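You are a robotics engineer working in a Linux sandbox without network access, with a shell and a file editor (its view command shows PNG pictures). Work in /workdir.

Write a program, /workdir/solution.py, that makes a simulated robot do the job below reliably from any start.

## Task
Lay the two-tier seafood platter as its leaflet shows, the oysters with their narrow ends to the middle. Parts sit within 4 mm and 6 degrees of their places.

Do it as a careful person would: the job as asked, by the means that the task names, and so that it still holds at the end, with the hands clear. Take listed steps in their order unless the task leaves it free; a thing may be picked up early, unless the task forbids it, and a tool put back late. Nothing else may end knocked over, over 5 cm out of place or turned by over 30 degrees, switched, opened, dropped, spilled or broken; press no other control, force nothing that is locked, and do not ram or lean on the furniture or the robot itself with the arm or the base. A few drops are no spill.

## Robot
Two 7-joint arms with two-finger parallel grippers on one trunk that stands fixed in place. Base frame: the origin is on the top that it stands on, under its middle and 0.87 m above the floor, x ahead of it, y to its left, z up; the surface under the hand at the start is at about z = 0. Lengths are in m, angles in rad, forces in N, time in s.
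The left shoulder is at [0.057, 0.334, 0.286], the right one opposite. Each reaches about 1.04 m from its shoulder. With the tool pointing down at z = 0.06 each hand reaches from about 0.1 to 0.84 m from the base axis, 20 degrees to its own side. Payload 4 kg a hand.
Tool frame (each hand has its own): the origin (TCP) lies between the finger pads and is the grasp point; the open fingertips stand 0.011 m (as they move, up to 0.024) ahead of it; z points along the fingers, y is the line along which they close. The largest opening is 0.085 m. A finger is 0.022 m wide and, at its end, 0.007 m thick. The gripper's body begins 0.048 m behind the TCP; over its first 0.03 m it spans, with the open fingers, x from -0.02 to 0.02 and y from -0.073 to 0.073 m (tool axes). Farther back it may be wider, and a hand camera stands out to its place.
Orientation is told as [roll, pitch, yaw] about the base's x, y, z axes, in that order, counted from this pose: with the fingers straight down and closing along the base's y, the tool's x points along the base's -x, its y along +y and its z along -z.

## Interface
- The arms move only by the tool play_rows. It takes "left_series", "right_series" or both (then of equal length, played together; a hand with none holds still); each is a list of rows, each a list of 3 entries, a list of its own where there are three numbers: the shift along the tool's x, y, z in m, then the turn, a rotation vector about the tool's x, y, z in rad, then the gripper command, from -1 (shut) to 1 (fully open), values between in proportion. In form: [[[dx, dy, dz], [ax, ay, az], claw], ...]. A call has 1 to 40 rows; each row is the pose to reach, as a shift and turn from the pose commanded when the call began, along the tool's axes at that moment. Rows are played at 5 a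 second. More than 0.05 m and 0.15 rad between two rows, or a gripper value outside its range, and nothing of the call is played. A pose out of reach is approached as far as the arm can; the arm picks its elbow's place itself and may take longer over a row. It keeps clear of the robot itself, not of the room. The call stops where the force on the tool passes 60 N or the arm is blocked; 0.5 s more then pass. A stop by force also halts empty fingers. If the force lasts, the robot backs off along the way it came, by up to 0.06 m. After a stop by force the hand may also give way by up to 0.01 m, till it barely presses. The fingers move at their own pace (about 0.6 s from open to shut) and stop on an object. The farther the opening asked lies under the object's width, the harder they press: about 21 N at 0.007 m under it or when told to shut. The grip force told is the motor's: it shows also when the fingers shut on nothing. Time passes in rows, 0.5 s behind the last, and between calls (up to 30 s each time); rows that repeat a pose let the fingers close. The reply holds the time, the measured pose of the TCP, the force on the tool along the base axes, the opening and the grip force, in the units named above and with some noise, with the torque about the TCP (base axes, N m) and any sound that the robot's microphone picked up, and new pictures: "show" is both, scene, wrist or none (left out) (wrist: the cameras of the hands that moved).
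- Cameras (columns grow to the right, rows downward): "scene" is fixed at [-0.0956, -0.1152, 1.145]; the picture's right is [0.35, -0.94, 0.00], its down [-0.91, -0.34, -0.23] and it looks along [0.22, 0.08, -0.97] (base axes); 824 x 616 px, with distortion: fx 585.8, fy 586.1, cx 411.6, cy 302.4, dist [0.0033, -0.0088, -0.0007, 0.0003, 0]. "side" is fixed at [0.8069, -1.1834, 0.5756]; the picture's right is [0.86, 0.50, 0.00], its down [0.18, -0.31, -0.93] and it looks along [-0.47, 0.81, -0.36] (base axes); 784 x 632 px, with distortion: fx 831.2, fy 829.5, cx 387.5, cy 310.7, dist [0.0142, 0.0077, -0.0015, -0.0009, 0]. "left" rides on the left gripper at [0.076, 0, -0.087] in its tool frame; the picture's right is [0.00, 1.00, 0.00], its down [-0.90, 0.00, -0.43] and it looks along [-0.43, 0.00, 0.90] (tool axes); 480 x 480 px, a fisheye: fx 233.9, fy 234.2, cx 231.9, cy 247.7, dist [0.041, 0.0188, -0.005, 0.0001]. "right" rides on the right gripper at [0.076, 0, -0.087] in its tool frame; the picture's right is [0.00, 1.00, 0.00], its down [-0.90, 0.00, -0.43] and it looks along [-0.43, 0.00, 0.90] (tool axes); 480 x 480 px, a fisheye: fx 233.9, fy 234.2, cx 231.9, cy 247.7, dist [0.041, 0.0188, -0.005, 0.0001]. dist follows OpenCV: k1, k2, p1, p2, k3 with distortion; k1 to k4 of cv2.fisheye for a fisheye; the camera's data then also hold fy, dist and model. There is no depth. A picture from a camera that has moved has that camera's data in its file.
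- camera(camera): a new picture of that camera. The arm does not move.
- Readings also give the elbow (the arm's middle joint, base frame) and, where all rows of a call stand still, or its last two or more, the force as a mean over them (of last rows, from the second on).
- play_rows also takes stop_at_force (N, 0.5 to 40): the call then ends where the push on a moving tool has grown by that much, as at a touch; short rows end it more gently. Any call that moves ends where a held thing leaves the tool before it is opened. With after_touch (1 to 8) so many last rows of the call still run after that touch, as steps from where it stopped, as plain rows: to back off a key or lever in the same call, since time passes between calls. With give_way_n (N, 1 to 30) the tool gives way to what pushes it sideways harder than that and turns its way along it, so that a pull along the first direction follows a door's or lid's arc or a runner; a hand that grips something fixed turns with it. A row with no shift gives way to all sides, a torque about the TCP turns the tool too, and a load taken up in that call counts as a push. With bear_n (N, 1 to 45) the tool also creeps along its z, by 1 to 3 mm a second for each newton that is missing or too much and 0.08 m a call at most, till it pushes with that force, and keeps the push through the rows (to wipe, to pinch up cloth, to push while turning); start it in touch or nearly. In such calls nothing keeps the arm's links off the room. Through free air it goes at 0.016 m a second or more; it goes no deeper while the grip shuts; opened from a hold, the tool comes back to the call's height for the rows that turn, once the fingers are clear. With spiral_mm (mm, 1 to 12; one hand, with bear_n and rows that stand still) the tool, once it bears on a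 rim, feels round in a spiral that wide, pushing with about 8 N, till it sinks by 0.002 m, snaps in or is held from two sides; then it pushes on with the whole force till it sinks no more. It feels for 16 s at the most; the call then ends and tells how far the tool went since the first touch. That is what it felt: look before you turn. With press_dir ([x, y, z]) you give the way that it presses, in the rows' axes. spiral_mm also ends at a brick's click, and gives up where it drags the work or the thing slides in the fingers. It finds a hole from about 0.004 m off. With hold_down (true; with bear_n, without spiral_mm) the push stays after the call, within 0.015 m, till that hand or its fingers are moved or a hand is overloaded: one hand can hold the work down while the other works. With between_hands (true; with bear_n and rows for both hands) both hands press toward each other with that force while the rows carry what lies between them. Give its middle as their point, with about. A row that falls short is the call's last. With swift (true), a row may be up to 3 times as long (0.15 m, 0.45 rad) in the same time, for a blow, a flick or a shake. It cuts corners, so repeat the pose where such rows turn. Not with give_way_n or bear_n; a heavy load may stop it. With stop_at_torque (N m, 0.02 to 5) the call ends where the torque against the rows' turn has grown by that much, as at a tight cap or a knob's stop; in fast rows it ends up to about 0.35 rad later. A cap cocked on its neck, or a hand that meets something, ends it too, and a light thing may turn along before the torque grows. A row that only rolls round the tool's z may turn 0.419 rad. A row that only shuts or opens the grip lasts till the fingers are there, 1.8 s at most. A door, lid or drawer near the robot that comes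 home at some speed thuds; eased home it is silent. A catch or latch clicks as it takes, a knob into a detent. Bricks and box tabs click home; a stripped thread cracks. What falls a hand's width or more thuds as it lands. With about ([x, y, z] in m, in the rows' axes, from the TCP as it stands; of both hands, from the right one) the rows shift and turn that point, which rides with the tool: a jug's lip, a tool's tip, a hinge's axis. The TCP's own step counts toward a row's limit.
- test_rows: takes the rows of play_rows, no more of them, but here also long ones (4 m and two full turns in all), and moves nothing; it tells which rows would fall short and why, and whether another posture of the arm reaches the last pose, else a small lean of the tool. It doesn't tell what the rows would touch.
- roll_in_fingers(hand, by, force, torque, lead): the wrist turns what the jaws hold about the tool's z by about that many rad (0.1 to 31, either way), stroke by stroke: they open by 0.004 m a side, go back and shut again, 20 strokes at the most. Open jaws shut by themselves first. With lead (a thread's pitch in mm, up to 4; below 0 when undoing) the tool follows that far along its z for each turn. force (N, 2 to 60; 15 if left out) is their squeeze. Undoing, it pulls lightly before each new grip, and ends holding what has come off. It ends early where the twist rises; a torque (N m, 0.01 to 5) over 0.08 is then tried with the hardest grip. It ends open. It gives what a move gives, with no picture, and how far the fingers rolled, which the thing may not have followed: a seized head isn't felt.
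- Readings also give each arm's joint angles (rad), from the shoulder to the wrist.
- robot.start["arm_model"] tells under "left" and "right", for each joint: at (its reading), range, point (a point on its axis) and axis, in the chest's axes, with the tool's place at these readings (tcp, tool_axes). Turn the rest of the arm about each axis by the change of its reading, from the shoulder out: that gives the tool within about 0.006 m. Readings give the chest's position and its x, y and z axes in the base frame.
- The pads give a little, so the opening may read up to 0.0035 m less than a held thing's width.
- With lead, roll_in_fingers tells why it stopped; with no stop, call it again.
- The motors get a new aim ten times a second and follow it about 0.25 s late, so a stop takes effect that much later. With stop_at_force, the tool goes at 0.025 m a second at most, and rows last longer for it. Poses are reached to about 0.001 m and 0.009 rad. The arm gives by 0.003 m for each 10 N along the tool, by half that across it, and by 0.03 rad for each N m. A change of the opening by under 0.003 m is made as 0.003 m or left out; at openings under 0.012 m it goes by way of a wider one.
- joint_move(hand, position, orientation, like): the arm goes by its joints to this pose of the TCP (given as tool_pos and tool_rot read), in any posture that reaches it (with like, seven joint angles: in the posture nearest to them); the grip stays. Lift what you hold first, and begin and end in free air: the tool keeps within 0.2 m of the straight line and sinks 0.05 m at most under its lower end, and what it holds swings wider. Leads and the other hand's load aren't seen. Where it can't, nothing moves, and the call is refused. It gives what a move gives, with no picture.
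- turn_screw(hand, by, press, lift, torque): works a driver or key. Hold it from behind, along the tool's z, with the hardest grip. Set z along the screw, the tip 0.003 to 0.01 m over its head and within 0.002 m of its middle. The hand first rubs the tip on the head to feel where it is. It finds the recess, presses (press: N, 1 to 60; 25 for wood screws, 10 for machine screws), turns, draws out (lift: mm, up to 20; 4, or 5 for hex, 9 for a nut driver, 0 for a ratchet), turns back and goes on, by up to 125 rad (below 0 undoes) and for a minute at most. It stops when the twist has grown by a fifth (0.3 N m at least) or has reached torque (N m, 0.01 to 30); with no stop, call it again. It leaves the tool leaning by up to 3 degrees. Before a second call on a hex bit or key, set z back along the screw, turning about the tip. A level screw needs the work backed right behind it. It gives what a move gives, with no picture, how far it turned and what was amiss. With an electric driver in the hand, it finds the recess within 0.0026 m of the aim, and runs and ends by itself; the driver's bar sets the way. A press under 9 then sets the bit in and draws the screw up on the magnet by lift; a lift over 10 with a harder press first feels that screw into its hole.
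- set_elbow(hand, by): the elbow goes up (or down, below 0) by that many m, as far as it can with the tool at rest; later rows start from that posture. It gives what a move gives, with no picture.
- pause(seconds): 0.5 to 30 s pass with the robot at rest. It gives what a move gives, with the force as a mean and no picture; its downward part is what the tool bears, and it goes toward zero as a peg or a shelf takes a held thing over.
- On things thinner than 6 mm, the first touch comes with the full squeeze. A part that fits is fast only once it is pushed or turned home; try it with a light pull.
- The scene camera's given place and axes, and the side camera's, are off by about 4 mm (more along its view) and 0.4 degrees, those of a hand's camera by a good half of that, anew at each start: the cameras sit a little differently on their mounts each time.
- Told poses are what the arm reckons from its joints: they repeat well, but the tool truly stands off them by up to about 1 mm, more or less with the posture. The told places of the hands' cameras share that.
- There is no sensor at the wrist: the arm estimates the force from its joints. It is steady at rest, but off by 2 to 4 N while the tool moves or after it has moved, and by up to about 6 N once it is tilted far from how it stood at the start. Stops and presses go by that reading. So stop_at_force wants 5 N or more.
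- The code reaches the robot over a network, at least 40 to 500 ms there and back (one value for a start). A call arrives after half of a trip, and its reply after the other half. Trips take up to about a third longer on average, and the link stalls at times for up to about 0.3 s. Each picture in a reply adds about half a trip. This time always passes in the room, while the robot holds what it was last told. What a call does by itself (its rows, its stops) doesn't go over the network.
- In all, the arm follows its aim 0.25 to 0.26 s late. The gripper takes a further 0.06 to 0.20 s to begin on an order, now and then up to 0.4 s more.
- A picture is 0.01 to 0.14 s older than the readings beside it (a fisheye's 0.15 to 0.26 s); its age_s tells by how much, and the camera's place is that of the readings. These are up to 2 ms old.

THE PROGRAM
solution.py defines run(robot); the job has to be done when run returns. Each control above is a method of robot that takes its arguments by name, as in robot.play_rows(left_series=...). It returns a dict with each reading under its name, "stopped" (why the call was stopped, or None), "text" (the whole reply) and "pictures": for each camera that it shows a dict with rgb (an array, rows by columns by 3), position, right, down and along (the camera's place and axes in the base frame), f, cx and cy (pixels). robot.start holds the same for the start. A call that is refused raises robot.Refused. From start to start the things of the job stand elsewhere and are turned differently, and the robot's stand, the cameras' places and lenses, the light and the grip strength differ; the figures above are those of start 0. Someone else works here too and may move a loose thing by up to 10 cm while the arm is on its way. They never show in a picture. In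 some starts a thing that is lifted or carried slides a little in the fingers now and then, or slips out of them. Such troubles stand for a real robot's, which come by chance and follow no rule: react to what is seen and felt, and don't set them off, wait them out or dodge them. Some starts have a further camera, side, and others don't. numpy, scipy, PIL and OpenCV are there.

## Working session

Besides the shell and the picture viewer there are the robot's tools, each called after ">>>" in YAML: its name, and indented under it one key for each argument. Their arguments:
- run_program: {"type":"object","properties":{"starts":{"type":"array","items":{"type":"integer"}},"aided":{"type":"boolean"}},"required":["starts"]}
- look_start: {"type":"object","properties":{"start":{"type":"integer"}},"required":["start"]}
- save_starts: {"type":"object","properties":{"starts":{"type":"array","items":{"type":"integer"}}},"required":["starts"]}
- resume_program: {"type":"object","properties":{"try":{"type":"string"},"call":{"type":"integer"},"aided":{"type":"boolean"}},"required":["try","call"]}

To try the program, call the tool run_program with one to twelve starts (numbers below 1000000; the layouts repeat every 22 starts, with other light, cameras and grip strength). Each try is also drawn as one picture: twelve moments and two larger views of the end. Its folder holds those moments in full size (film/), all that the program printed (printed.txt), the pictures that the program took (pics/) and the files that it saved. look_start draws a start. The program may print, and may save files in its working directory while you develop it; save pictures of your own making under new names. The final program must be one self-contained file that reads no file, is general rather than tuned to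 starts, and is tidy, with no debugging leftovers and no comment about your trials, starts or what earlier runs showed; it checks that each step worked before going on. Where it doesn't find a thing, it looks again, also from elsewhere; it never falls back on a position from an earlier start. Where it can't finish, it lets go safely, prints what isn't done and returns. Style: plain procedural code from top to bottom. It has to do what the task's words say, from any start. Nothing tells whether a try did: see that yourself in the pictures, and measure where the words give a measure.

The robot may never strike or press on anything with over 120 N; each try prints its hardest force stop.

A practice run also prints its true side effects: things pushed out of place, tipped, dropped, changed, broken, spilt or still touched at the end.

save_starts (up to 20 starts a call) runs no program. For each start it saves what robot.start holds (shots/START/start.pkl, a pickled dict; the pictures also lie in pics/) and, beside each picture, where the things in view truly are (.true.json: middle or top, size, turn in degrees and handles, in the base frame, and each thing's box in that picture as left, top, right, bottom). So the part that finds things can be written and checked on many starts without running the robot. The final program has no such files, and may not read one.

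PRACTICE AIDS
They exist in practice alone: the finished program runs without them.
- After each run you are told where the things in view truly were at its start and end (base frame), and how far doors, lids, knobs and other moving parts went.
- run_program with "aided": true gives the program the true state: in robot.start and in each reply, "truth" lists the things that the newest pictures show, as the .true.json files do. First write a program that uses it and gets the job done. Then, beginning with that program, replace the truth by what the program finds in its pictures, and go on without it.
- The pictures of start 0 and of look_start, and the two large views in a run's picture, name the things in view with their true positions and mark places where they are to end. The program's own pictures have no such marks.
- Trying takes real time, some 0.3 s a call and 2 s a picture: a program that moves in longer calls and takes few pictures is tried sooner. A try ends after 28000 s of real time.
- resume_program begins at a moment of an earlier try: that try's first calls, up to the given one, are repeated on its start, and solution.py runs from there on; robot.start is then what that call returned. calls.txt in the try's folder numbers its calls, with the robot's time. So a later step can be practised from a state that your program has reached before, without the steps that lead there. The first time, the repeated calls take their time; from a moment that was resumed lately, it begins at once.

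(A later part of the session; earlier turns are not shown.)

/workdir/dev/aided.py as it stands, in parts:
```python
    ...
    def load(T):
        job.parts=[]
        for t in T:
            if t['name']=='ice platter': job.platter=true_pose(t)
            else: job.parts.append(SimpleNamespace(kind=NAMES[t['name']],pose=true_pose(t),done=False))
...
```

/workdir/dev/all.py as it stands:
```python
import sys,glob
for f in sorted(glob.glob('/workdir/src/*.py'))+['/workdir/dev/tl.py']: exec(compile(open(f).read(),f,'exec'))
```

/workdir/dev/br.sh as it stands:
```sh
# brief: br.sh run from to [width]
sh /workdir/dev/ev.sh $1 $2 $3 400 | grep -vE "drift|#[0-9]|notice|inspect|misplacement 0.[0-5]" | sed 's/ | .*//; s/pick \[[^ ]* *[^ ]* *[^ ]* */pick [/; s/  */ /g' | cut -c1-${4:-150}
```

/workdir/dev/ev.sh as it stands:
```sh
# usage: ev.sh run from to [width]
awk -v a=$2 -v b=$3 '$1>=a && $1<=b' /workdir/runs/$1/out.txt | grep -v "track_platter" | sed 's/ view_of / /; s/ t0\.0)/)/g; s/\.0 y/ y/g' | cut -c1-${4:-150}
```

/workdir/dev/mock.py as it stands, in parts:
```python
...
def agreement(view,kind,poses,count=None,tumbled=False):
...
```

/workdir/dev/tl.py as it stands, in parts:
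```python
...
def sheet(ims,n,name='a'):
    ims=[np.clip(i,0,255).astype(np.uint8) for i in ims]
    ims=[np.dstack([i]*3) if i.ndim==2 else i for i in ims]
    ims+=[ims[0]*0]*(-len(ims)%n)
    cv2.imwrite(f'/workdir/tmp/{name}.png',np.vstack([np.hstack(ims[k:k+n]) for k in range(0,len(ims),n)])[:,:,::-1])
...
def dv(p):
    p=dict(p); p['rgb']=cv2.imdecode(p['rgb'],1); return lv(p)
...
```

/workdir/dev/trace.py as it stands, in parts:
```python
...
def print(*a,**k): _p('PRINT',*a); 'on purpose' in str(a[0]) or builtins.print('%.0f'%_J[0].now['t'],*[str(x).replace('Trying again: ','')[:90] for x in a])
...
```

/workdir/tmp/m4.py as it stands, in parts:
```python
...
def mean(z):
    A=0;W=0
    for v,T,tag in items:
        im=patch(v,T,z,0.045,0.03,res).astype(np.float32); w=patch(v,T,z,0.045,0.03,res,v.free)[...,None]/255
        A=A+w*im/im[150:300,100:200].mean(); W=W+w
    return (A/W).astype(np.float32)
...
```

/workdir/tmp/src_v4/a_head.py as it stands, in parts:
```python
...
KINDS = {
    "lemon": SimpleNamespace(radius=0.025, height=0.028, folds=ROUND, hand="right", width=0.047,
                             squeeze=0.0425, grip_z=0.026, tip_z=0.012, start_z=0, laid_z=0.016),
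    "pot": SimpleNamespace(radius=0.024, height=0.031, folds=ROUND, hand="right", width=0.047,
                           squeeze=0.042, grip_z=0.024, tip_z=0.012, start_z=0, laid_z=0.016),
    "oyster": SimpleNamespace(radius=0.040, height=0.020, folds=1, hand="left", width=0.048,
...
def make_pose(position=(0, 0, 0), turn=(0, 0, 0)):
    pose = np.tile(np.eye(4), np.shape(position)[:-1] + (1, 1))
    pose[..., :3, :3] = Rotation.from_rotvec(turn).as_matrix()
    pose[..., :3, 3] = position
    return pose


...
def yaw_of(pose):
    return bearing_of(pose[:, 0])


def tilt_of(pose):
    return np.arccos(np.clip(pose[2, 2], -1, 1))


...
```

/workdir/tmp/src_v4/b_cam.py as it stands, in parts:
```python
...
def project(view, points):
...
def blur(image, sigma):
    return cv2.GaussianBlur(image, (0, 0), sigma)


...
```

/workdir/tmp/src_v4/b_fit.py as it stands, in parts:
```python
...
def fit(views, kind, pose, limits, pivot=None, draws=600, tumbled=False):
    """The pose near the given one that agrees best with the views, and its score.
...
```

View /workdir/tmp/a.png

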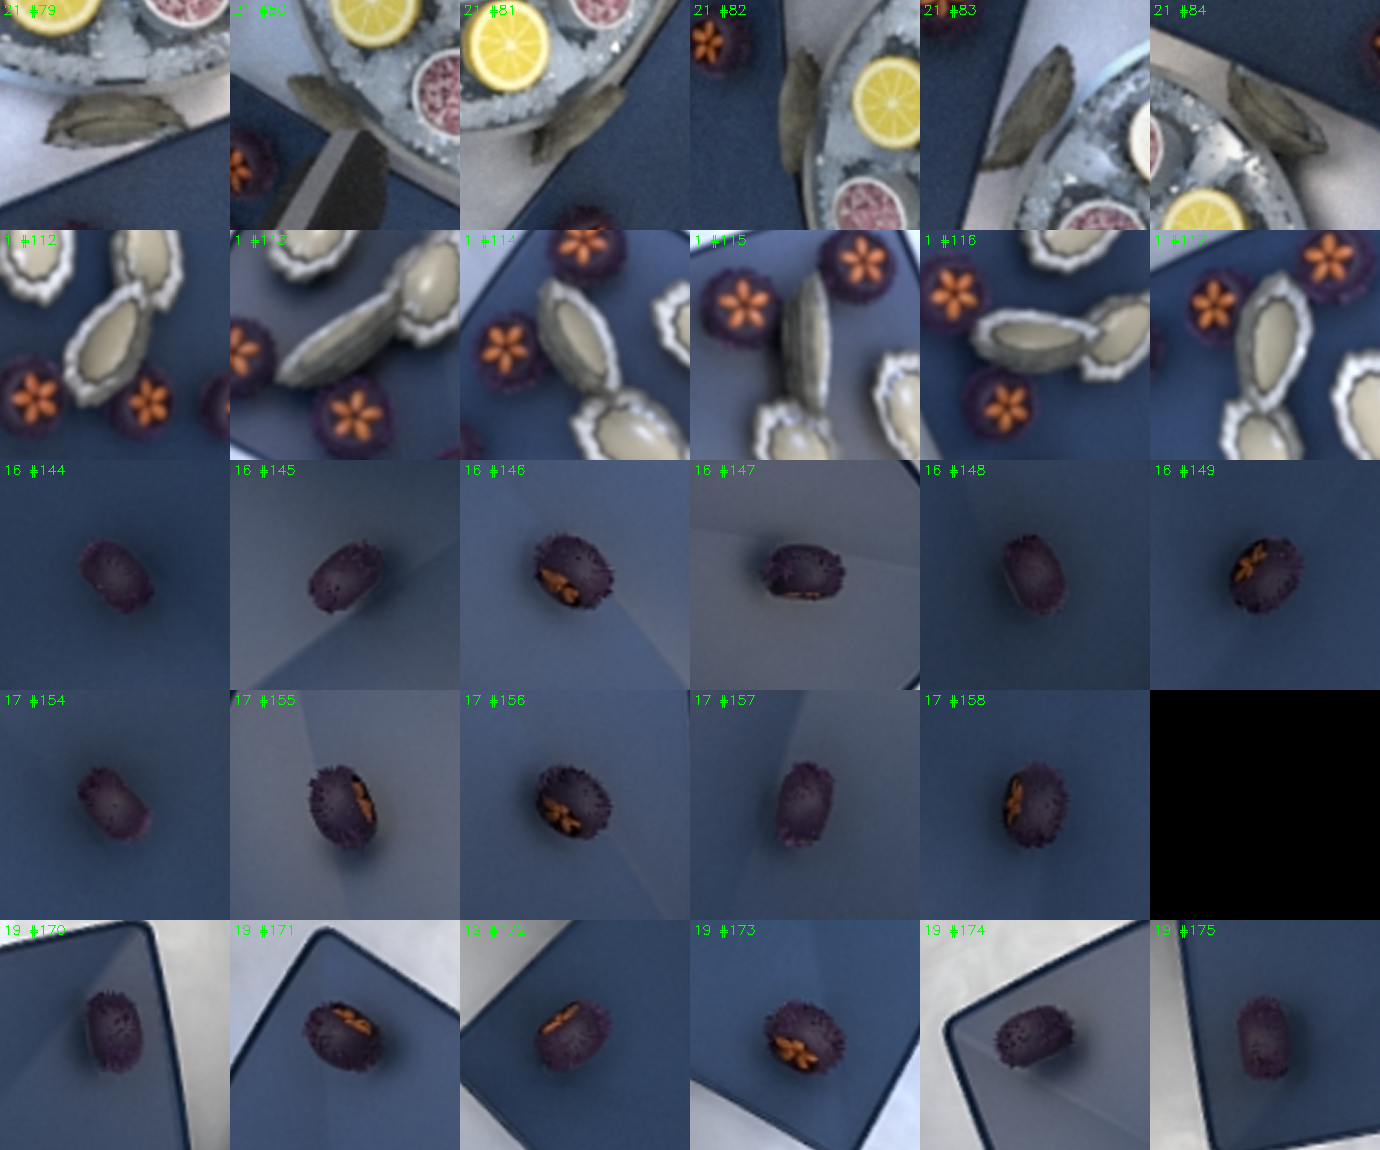

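```bash
cd /workdir; cat > tmp/t7.py <<'E'
exec(open('/workdir/dev/all.py').read())
D=list(pickle.load(open('tmp/odd6.pkl','rb')).items()); ims=[]
for i in map(int,sys.argv[1:]):
    k,ps=D[i]; views=[dv(p) for p in ps]; kind=k[1]; h=KINDS[kind].height/2
    res=[]
    for R in Rotation.random(24,random_state=1):
        C=make_pose(k[2],R.as_rotvec())
        P,s=fit(views,kind,C@make_pose([0,0,-h]),[0.005]*3+[0.9]*3,C,600,tumbled=True); res.append((s,P))
    res.sort(key=lambda r:-r[0]); print(i,k[1:5]); last=[]
    for s,P in res:
        if any(abs(P-Q)[:3,[0,2] if kind=='oyster' else 2].max()<0.3 for Q in last): continue
        last.append(P); print('  %.2f'%s,'tilt %.0f yaw %.0f'%(np.degrees(tilt_of(P)),np.degrees(yaw_of(P))),P[:3,2],((P[:3]@[0,0,h,1]-k[2])*1000).round(),[round(float(agreement(v,kind,P[None],tumbled=True)[0]),2) for v in views],np.diff([0]+[np.mean([agreement(v,kind,P[None],c,tumbled=True)[0] for v in views]) for c in range(1,11)]).round(2))
        if len(last)==3: break
E
OMP_NUM_THREADS=1 python3 tmp/t7.py 21 1 7 32 > tmp/o1 & OMP_NUM_THREADS=1 python3 tmp/t7.py 16 17 19 14; wait; cat tmp/o1
```

```text
16 ('urchin', (0.264, 0.278, 0.027), 78, -121.0)
  0.70 tilt 76 yaw 110 [-0.702  0.671  0.239] [ 1. -0. -1.] [0.67, 0.71, 0.72, 0.63, 0.69, 0.79] [ 0.25 -0.03  0.19  0.24  0.04  0.02  0.04 -0.05  0.    0.  ]
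  0.65 tilt 102 yaw -135 [ 0.704 -0.678 -0.209] [ 0. -0. -0.] [0.69, 0.73, 0.54, 0.64, 0.69, 0.61] [ 0.25 -0.03  0.19  0.24  0.    0.    0.    0.    0.    0.  ]
17 ('urchin', (0.264, 0.278, 0.027), 78, -121.0)
  0.67 tilt 78 yaw 93 [-0.7    0.683  0.21 ] [ 1. -0. -2.] [0.72, 0.51, 0.78, 0.68, 0.7] [ 0.24 -0.03  0.18  0.23  0.04  0.02  0.04 -0.06  0.    0.  ]
  0.62 tilt 102 yaw -135 [ 0.712 -0.673 -0.2  ] [ 0. -0. -1.] [0.72, 0.53, 0.55, 0.69, 0.63] [ 0.24 -0.03  0.18  0.23  0.    0.    0.    0.    0.    0.  ]
19 ('urchin', (0.199, 0.228, 0.027), 78, -98.0)
  0.68 tilt 74 yaw 124 [-0.96  -0.037  0.278] [-0. -1. -2.] [0.7, 0.5, 0.63, 0.91, 0.68, 0.7] [ 0.23 -0.02  0.19  0.23  0.05  0.02  0.05 -0.06  0.    0.  ]
  0.63 tilt 103 yaw -126 [ 0.974  0.058 -0.218] [-1. -1. -1.] [0.71, 0.59, 0.58, 0.57, 0.7, 0.7] [ 0.23 -0.02  0.2   0.24  0.    0.    0.    0.    0.    0.  ]
  0.53 tilt 97 yaw -95 [-0.991  0.073 -0.113] [ 2. -2. -1.] [0.62, 0.51, 0.61, 0.58, 0.57, 0.58] [ 0.23 -0.03  0.16  0.21  0.    0.    0.   -0.    0.    0.  ]
14 ('urchin', (0.436, 0.136, 0.014), 180, 113.0)
  0.66 tilt 150 yaw 115 [-0.142 -0.474 -0.869] [2. 0. 1.] [0.64, 0.67, 0.68, 0.68] [ 0.29 -0.05  0.2   0.22  0.    0.    0.    0.    0.    0.  ]
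  0.63 tilt 159 yaw 29 [ 0.144  0.321 -0.936] [ 2. -0. -0.] [0.61, 0.66, 0.66, 0.64] [ 0.29 -0.05  0.18  0.22  0.    0.    0.    0.    0.    0.  ]
  0.63 tilt 145 yaw 66 [ 0.196 -0.538 -0.82 ] [2. 1. 2.] [0.64, 0.65, 0.63, 0.68] [ 0.29 -0.05  0.19  0.22  0.    0.    0.    0.    0.    0.  ]
21 ('oyster', (0.41, 0.226, 0.02), 73, -16.0)
  0.39 tilt 83 yaw 167 [0.205 0.971 0.12 ] [ 3. -2. -2.] [0.41, 0.26, 0.47, 0.51, 0.42, 0.37] [ 0.11 -0.01  0.2   0.12  0.    0.    0.    0.    0.    0.  ]
  0.38 tilt 81 yaw -11 [0.207 0.966 0.156] [ 2. -2. -2.] [0.4, 0.21, 0.48, 0.52, 0.4, 0.37] [ 0.1  -0.01  0.19  0.11  0.   -0.    0.    0.   -0.   -0.  ]
  0.32 tilt 105 yaw 172 [-0.102 -0.96  -0.26 ] [0. 4. 2.] [0.38, 0.16, 0.42, 0.43, 0.42, 0.27] [ 0.1  -0.01  0.19  0.09  0.   -0.    0.   -0.   -0.   -0.02]
1 ('oyster', (0.414, 0.177, 0.026), 64, -26.0)
  0.61 tilt 62 yaw -26 [-0.339 -0.815  0.47 ] [ 0.  1. -0.] [0.76, 0.63, 0.63, 0.55, 0.59, 0.7] [ 0.15 -0.02  0.33  0.11  0.1  -0.01  0.04  0.05  0.04 -0.15]
  0.57 tilt 65 yaw -28 [-0.22  -0.877  0.428] [0. 1. 1.] [0.65, 0.6, 0.55, 0.55, 0.58, 0.63] [ 0.16 -0.02  0.3   0.11  0.1  -0.01  0.04  0.03  0.03 -0.14]
  0.51 tilt 62 yaw 153 [-0.307 -0.831  0.463] [ 3. -0. -1.] [0.47, 0.63, 0.55, 0.58, 0.46, 0.45] [ 0.15 -0.02  0.27  0.1   0.1  -0.01  0.02  0.02  0.03 -0.15]
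7 ('pot', (0.34, -0.003, 0.04), 91, 158.0)
  0.53 tilt 93 yaw 164 [-0.307 -0.95  -0.051] [-0.  1.  1.] [0.42, 0.62, 0.56, 0.55, 0.55, 0.49] [-0.13  0.13  0.52  0.01  0.01  0.02 -0.   -0.02  0.    0.  ]
  0.45 tilt 87 yaw 162 [0.311 0.949 0.059] [-0.  0.  1.] [0.39, 0.52, 0.52, 0.44, 0.38, 0.46] [-0.13  0.13  0.46  0.    0.    0.02 -0.   -0.03  0.    0.  ]
  0.24 tilt 153 yaw -107 [-0.167  0.417 -0.893] [-1.  2. -2.] [0.33, 0.09, 0.33, 0.37, 0.16, 0.22] [-0.14  0.13  0.26  0.    0.    0.    0.    0.    0.    0.  ]
32 ('urchin', (0.259, -0.103, 0.05), 180, 163)
  0.61 tilt 177 yaw -125 [ 0.046 -0.022 -0.999] [-0. -0. -0.] [0.63, 0.63, 0.61, 0.63] [ 0.32 -0.04  0.13  0.21  0.    0.    0.    0.    0.    0.  ]
  0.55 tilt 153 yaw 159 [ 0.451 -0.032 -0.892] [-1. -0.  0.] [0.61, 0.59, 0.61, 0.54] [ 0.32 -0.04  0.11  0.19  0.    0.    0.    0.    0.    0.  ]
  0.55 tilt 146 yaw -155 [-0.019 -0.562 -0.827] [0. 1. 2.] [0.63, 0.53, 0.55, 0.61] [ 0.33 -0.04  0.1   0.19  0.    0.    0.    0.    0.    0.  ]
```

```bash
cd /workdir; cat > tmp/t8.py <<'E'
exec(open('/workdir/dev/all.py').read())
D=list(pickle.load(open('tmp/odd6.pkl','rb')).items()); E=list(pickle.load(open('tmp/odd.pkl','rb')).items()); ims=[]
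for k,ps in [D[21],D[1],E[-1],E[-2]]:
    for p in ps:
        v=dv(p); rgb=v.rgb; free=v.free; level=rgb.mean(2)
        grey = np.median(rgb[(free > 0) & (level >= np.median(level[free > 0]))], 0)
        light = blur(rgb, 0.7) / grey + 0.04; hues=-np.diff(np.log(light))
        u=project(v,np.array(k[2])).round().astype(int); sl=np.s_[u[1]-3:u[1]+4,u[0]-3:u[0]+4]
        print(k[0],p['n'],grey,np.median(light[sl].reshape(-1,3),0),np.median(hues[sl].reshape(-1,2),0),np.median(v.features['shell'][sl]).round(2),np.median(v.features['grain'][sl]).round(2))
        if p is ps[2] or p is ps[-1] and len(ps)>3: ims+=[cv2.resize(rgb,(360,360)),cv2.resize(v.features['shell']*255,(360,360))]
sheet(ims,4)
E
python3 tmp/t8.py
```

```text
015_start106 79 [169. 168. 168.] [0.679 0.666 0.595] [0.015 0.101] 0.51 0.77
015_start106 80 [204. 202. 202.] [0.411 0.405 0.367] [0.007 0.104] 0.0 0.34
015_start106 81 [193. 193. 197.] [0.475 0.472 0.421] [0.025 0.118] 0.59 0.75
015_start106 82 [212. 216. 222.] [0.372 0.362 0.325] [0.034 0.115] 0.64 0.78
015_start106 83 [177. 176. 177.] [0.564 0.573 0.528] [-0.012  0.083] 0.31 0.73
015_start106 84 [171. 169. 169.] [0.571 0.566 0.504] [0.014 0.112] 0.53 0.73
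015_start100 112 [217. 229. 251.] [0.802 0.74  0.618] [0.084 0.184] 0.97 0.48
015_start100 113 [174. 183. 203.] [0.538 0.516 0.466] [0.038 0.108] 0.61 0.63
015_start100 114 [181. 190. 206.] [0.882 0.826 0.717] [0.066 0.142] 0.85 0.44
015_start100 115 [187. 197. 216.] [0.55  0.53  0.478] [0.04  0.105] 0.61 0.61
015_start100 116 [198. 205. 223.] [0.771 0.731 0.627] [0.049 0.147] 0.83 0.61
015_start100 117 [213. 224. 243.] [0.85  0.798 0.691] [0.06  0.147] 0.86 0.32
014_start35 80 [180. 170. 160.] [0.538 0.514 0.457] [0.046 0.111] 0.66 0.75
014_start35 81 [180. 171. 161.] [0.531 0.512 0.463] [0.028 0.097] 0.53 0.85
014_start35 82 [174. 165. 157.] [0.613 0.581 0.496] [0.049 0.156] 0.87 0.74
014_start35 77 [180. 170. 159.] [0.639 0.604 0.528] [0.057 0.138] 0.82 0.87
014_start35 78 [199. 186. 174.] [0.404 0.391 0.359] [0.032 0.088] 0.5 0.81
014_start35 79 [153. 145. 140.] [0.495 0.464 0.383] [0.074 0.204] 0.99 0.83
```

View /workdir/tmp/a.png

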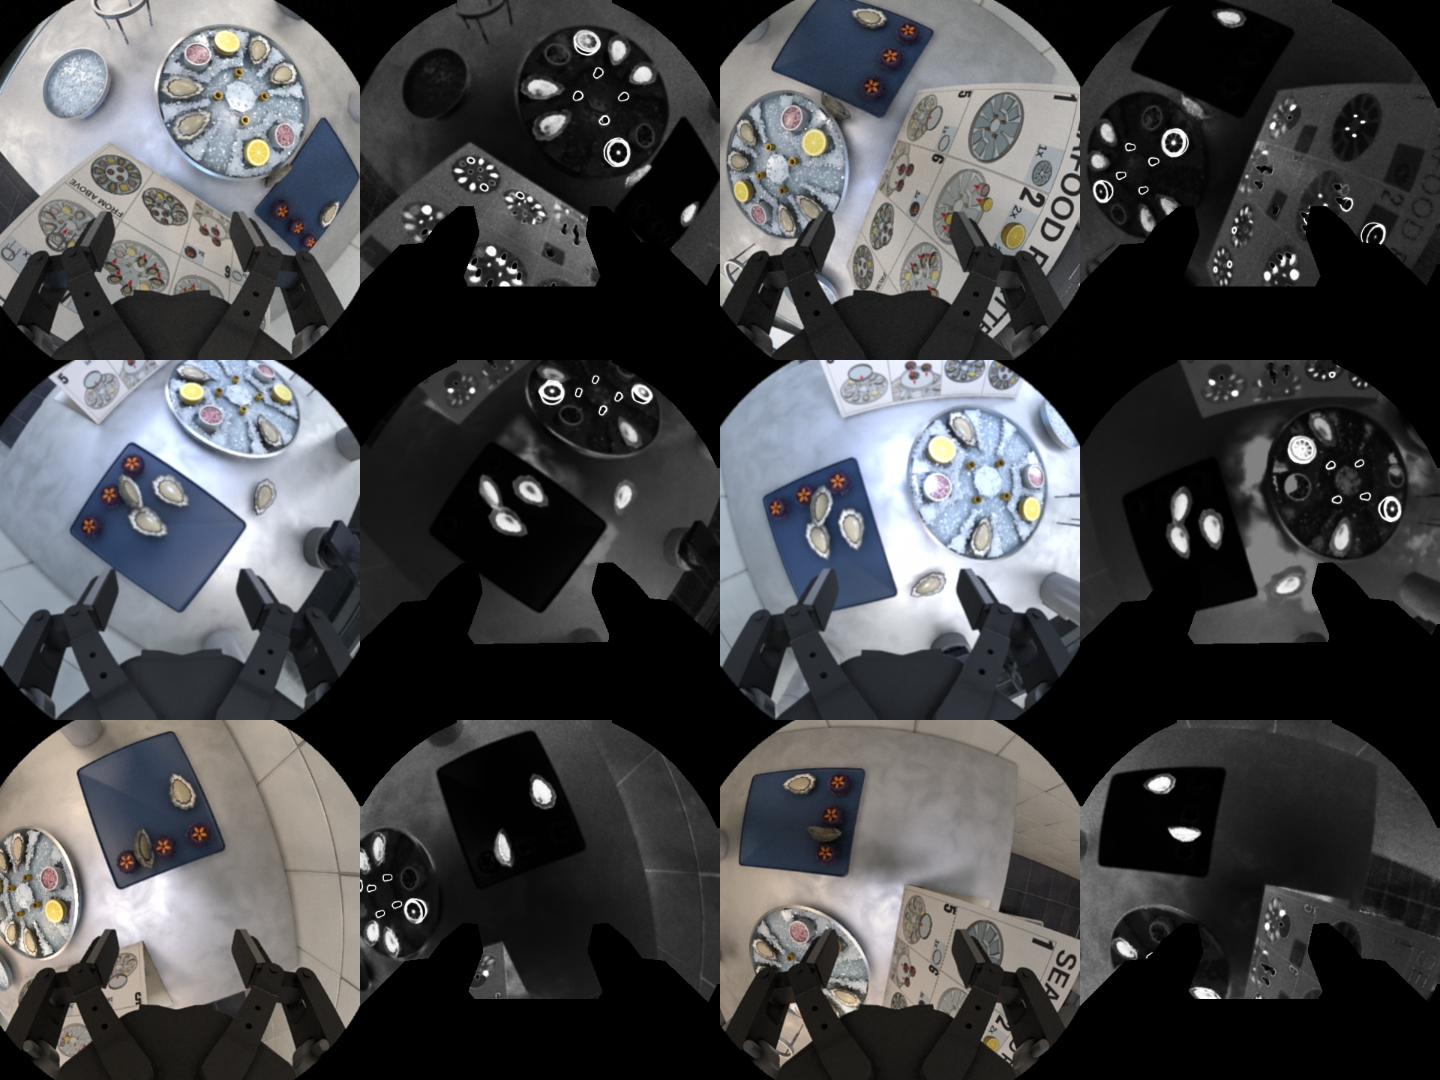

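```bash
cd /workdir; for d in runs/*; do f=$d/out.txt; [ -f $f ] || continue; n=$(grep -c "take_hold [a-z]* [0-9]" $f); s=$(awk '/ take_hold [a-z]+ [0-9]/{k=$3;c++;t=$1} /glide stopped/ && /left the|leaves|no longer|lost|slip/{printf "%s#%d(+%.0fs) ",k,c,$1-t}' $f); echo "$(basename $d) $n $s"; done | awk '$2>0' | paste - - - ; grep -h "glide stopped" runs/*/out.txt | sed 's/.*hand): //' | cut -c1-70 | sort | uniq -c
```

```text
015_start100 22 oyster#12(+5s) 	015_start101 12 	015_start102 20 
015_start103 3 	015_start104 20 	015_start105 21 oyster#8(+5s) 
015_start106 10 	015_start107 20 	015_start108 13 
015_start109 20 		
      1 the arm was blocked (arm near the robot's body); the commanded pose is
      8 the arm was blocked (upper arm on something outside); the commanded po
     47 the force on the tool changed by as much as was asked; the commanded p
      1 the force on the tool passed its limit at 64 N (the readings are from 
     10 the held thing left the tool; the commanded pose is now the measured o
```

```bash
cd /workdir; for f in $(grep -l "held thing left" runs/*/out.txt); do awk -v f=$f '/ approach /{k=$3;c++} /take_hold/{t=$1} /held thing left/{printf "%s %s#%d t=%s (+%.0fs) %s %s\n",f,k,c,$1,$1-t,$5,$6}' $f; done; grep -c "held thing left" runs/*/printed.txt | grep -v ":0"; grep -h "upper arm" runs/*/out.txt -l; grep -h "holding False" runs/014*/out.txt runs/015_start100/out.txt
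```

```text
runs/008_start11/out.txt #0 t=stopped (+0s) (left hand):
runs/008_start11/out.txt #0 t=TROUBLE (+0s) 7 (left
runs/010_start11/out.txt oyster#9 t=536.5 (+5s) row 10
runs/010_start11/out.txt oyster#9 t=659.7 (+129s) stopped in
runs/010_start11/out.txt oyster#21 t=1211.1 (+2s) row 6
runs/010_start11/out.txt oyster#21 t=1215.1 (+6s) stopped in
runs/012_start4/out.txt oyster#10 t=549.8 (+4s) row 7
runs/012_start4/out.txt oyster#10 t=553.9 (+8s) stopped in
runs/013_start17/out.txt pot#5 t=385.1 (+2s) row 5
runs/013_start17/out.txt pot#5 t=389.2 (+6s) stopped in
runs/013_start17/out.txt oyster#32 t=2147.4 (+2s) row 5
runs/013_start17/out.txt oyster#32 t=2151.7 (+6s) stopped in
runs/013_start7/out.txt oyster#14 t=880.4 (+2s) row 6
runs/013_start7/out.txt oyster#14 t=884.2 (+6s) stopped in
runs/013_start7/out.txt dish#36 t=1640.5 (+2s) row 8
runs/013_start7/out.txt dish#36 t=1644.4 (+6s) stopped in
runs/014_start35/out.txt oyster#10 t=647.6 (+5s) row 8
runs/014_start35/out.txt oyster#10 t=651.4 (+9s) stopped in
runs/015_start100/out.txt oyster#12 t=1025.1 (+5s) row 8
runs/015_start100/out.txt oyster#12 t=1029.4 (+10s) stopped in
runs/015_start105/out.txt oyster#10 t=621.4 (+5s) row 8
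runs/015_start105/out.txt oyster#10 t=625.2 (+9s) stopped in
runs/010_start11/printed.txt:2
runs/012_start4/printed.txt:1
runs/013_start17/printed.txt:2
runs/013_start7/printed.txt:2
runs/014_start35/printed.txt:1
runs/015_start100/printed.txt:1
runs/015_start105/printed.txt:1
runs/015_start105/out.txt
runs/015_start108/out.txt
 647.6 holding False 0.0432 0.1
 164.9 holding False 0.0423 0.1
 553.4 holding False 0.0648 0.1
 719.1 holding False 0.0668 0.0
 719.1 holding False 0.0668 0.0
1025.1 holding False 0.0432 0.0
1806.1 holding False 0.0627 0.1
```

```bash
cd /workdir; for a in "012_start4 520 552" "014_start35 615 650" "015_start100 995 1027" "015_start100 1320 1365" "015_start105 590 623"; do echo "== $a"; sh dev/br.sh $a 200; done; grep -h "upper arm" runs/*/out.txt | cut -c1-140; sh dev/ev.sh 015_start105 1341 1385 140 | grep -v drift
```

```text
== 012_start4 520 552
 520.8 in_reach OUT OF REACH
 530.2 approach oyster (416.9,426.4,4 y-2.1) left pick [3.105 0. 0. ] place [0.319 0.146 0.047 5.369 0. 0. ] cost 1.9
 545.4 holding True 0.048 15.5
 549.8 glide stopped in row 7 (left hand): the held thing left the tool; the commanded pose is now the measured one
 549.8 holding False 0.0433 0.1
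== 014_start35 615 650
 616.4 move_part *oyster:0.92(279.4,93.0,16 y161.4)
 626.0 approach oyster (327.0,402.3,4 y6.0) left pick [0.035 -3.037 0. 0. ] place [ 0.498 0.092 0.047 -2.841 0. 0. ] cost 2.0
 647.6 glide stopped in row 8 (left hand): the held thing left the tool; the commanded pose is now the measured one
 647.6 holding False 0.0432 0.1
== 015_start100 995 1027
1001.0 approach oyster (352.8,272.1,4 y0.7) left pick [0.035 -3.129 0. 0. ] place [ 0.482 -0.202 0.047 -3.555 0. 0. ] cost 1.5 w48 gt0
1019.6 take_hold oyster 43.0 0.0479 13.2 TRUE d[-0. -1. -0.] y0.0 t1
1025.1 glide stopped in row 8 (left hand): the held thing left the tool; the commanded pose is now the measured one
1025.1 holding False 0.0432 0.0
== 015_start100 1320 1365
1333.5 take_hold oyster 43.3 0.0479 11.1 TRUE d[-1. -1. 0.] y-5.0 t1
1349.0 lower 4.7 [0.6, 0.7, -0.8]
1353.6 move_part *oyster:0.53(308.3,79.5,4 y-43.8)
1353.6 make_room oyster
== 015_start105 590 623
 595.1 approach oyster (266.1,168.3,6.4 y-10.7 t29.7) NONE
 599.9 approach oyster (266.1,168.3,6.4 y-10.7 t29.7) left pick [0.026 1.385 -0. 0. ] place [ 0.208 0.168 0.028 0.599 0.499 -0. ] cost 3.5 w77 gt8
 616.6 take_hold oyster 72.9 0.0783 15.2 TRUE d[-0. 0. -1.] y-11.0 t31
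 621.4 glide stopped in row 8 (left hand): the held thing left the tool; the commanded pose is now the measured one
 621.4 holding False 0.0733 0.1
 530.8 glide stopped in row 8 (left hand): the arm was blocked (upper arm on something outside); the commanded pose is now the measured one
 533.3 glide stopped in row 3 (left hand): the arm was blocked (upper arm on something outside); the commanded pose is now the measured one
 539.1 glide stopped in row 3 (left hand): the arm was blocked (upper arm on something outside); the commanded pose is now the measured one
 540.2 glide stopped in row 3 (left hand): the arm was blocked (upper arm on something outside); the commanded pose is now the measured one
 415.6 glide stopped in row 9 (left hand): the arm was blocked (upper arm on something outside); the commanded pose is now the measured one
 418.1 glide stopped in row 2 (left hand): the arm was blocked (upper arm on something outside); the commanded pose is now the measured one
 424.7 glide stopped in row 3 (left hand): the arm was blocked (upper arm on something outside); the commanded pose is now the measured one
 426.7 glide stopped in row 7 (left hand): the arm was blocked (upper arm on something outside); the commanded pose is now the measured one
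1341.1 PRINT Trying again: the urchin is no longer there
1361.2 #152 right inspect
1361.2 spot_platter 0.44 [ -5.132 -12.615] -74.09
1369.0 #153 left inspect
1369.0 spot_platter 0.43 [ 6.011 -5.686] 86.01
1369.0 misplacement 0.48 ('oyster', 198, 0.112) (256.2,-66.2,16 y-161.4)
1369.0 inspect *pot:0.00(355.3,70.6,16 y0.5) *pot:0.82(361.4,-142.6,16 y0.5) *urchin:0.97(318.0,-32.2,124 y-88.8) *dish:0.79(360.0,-31.5,106
1375.0 #154 left examine
1380.8 #155 left examine
```

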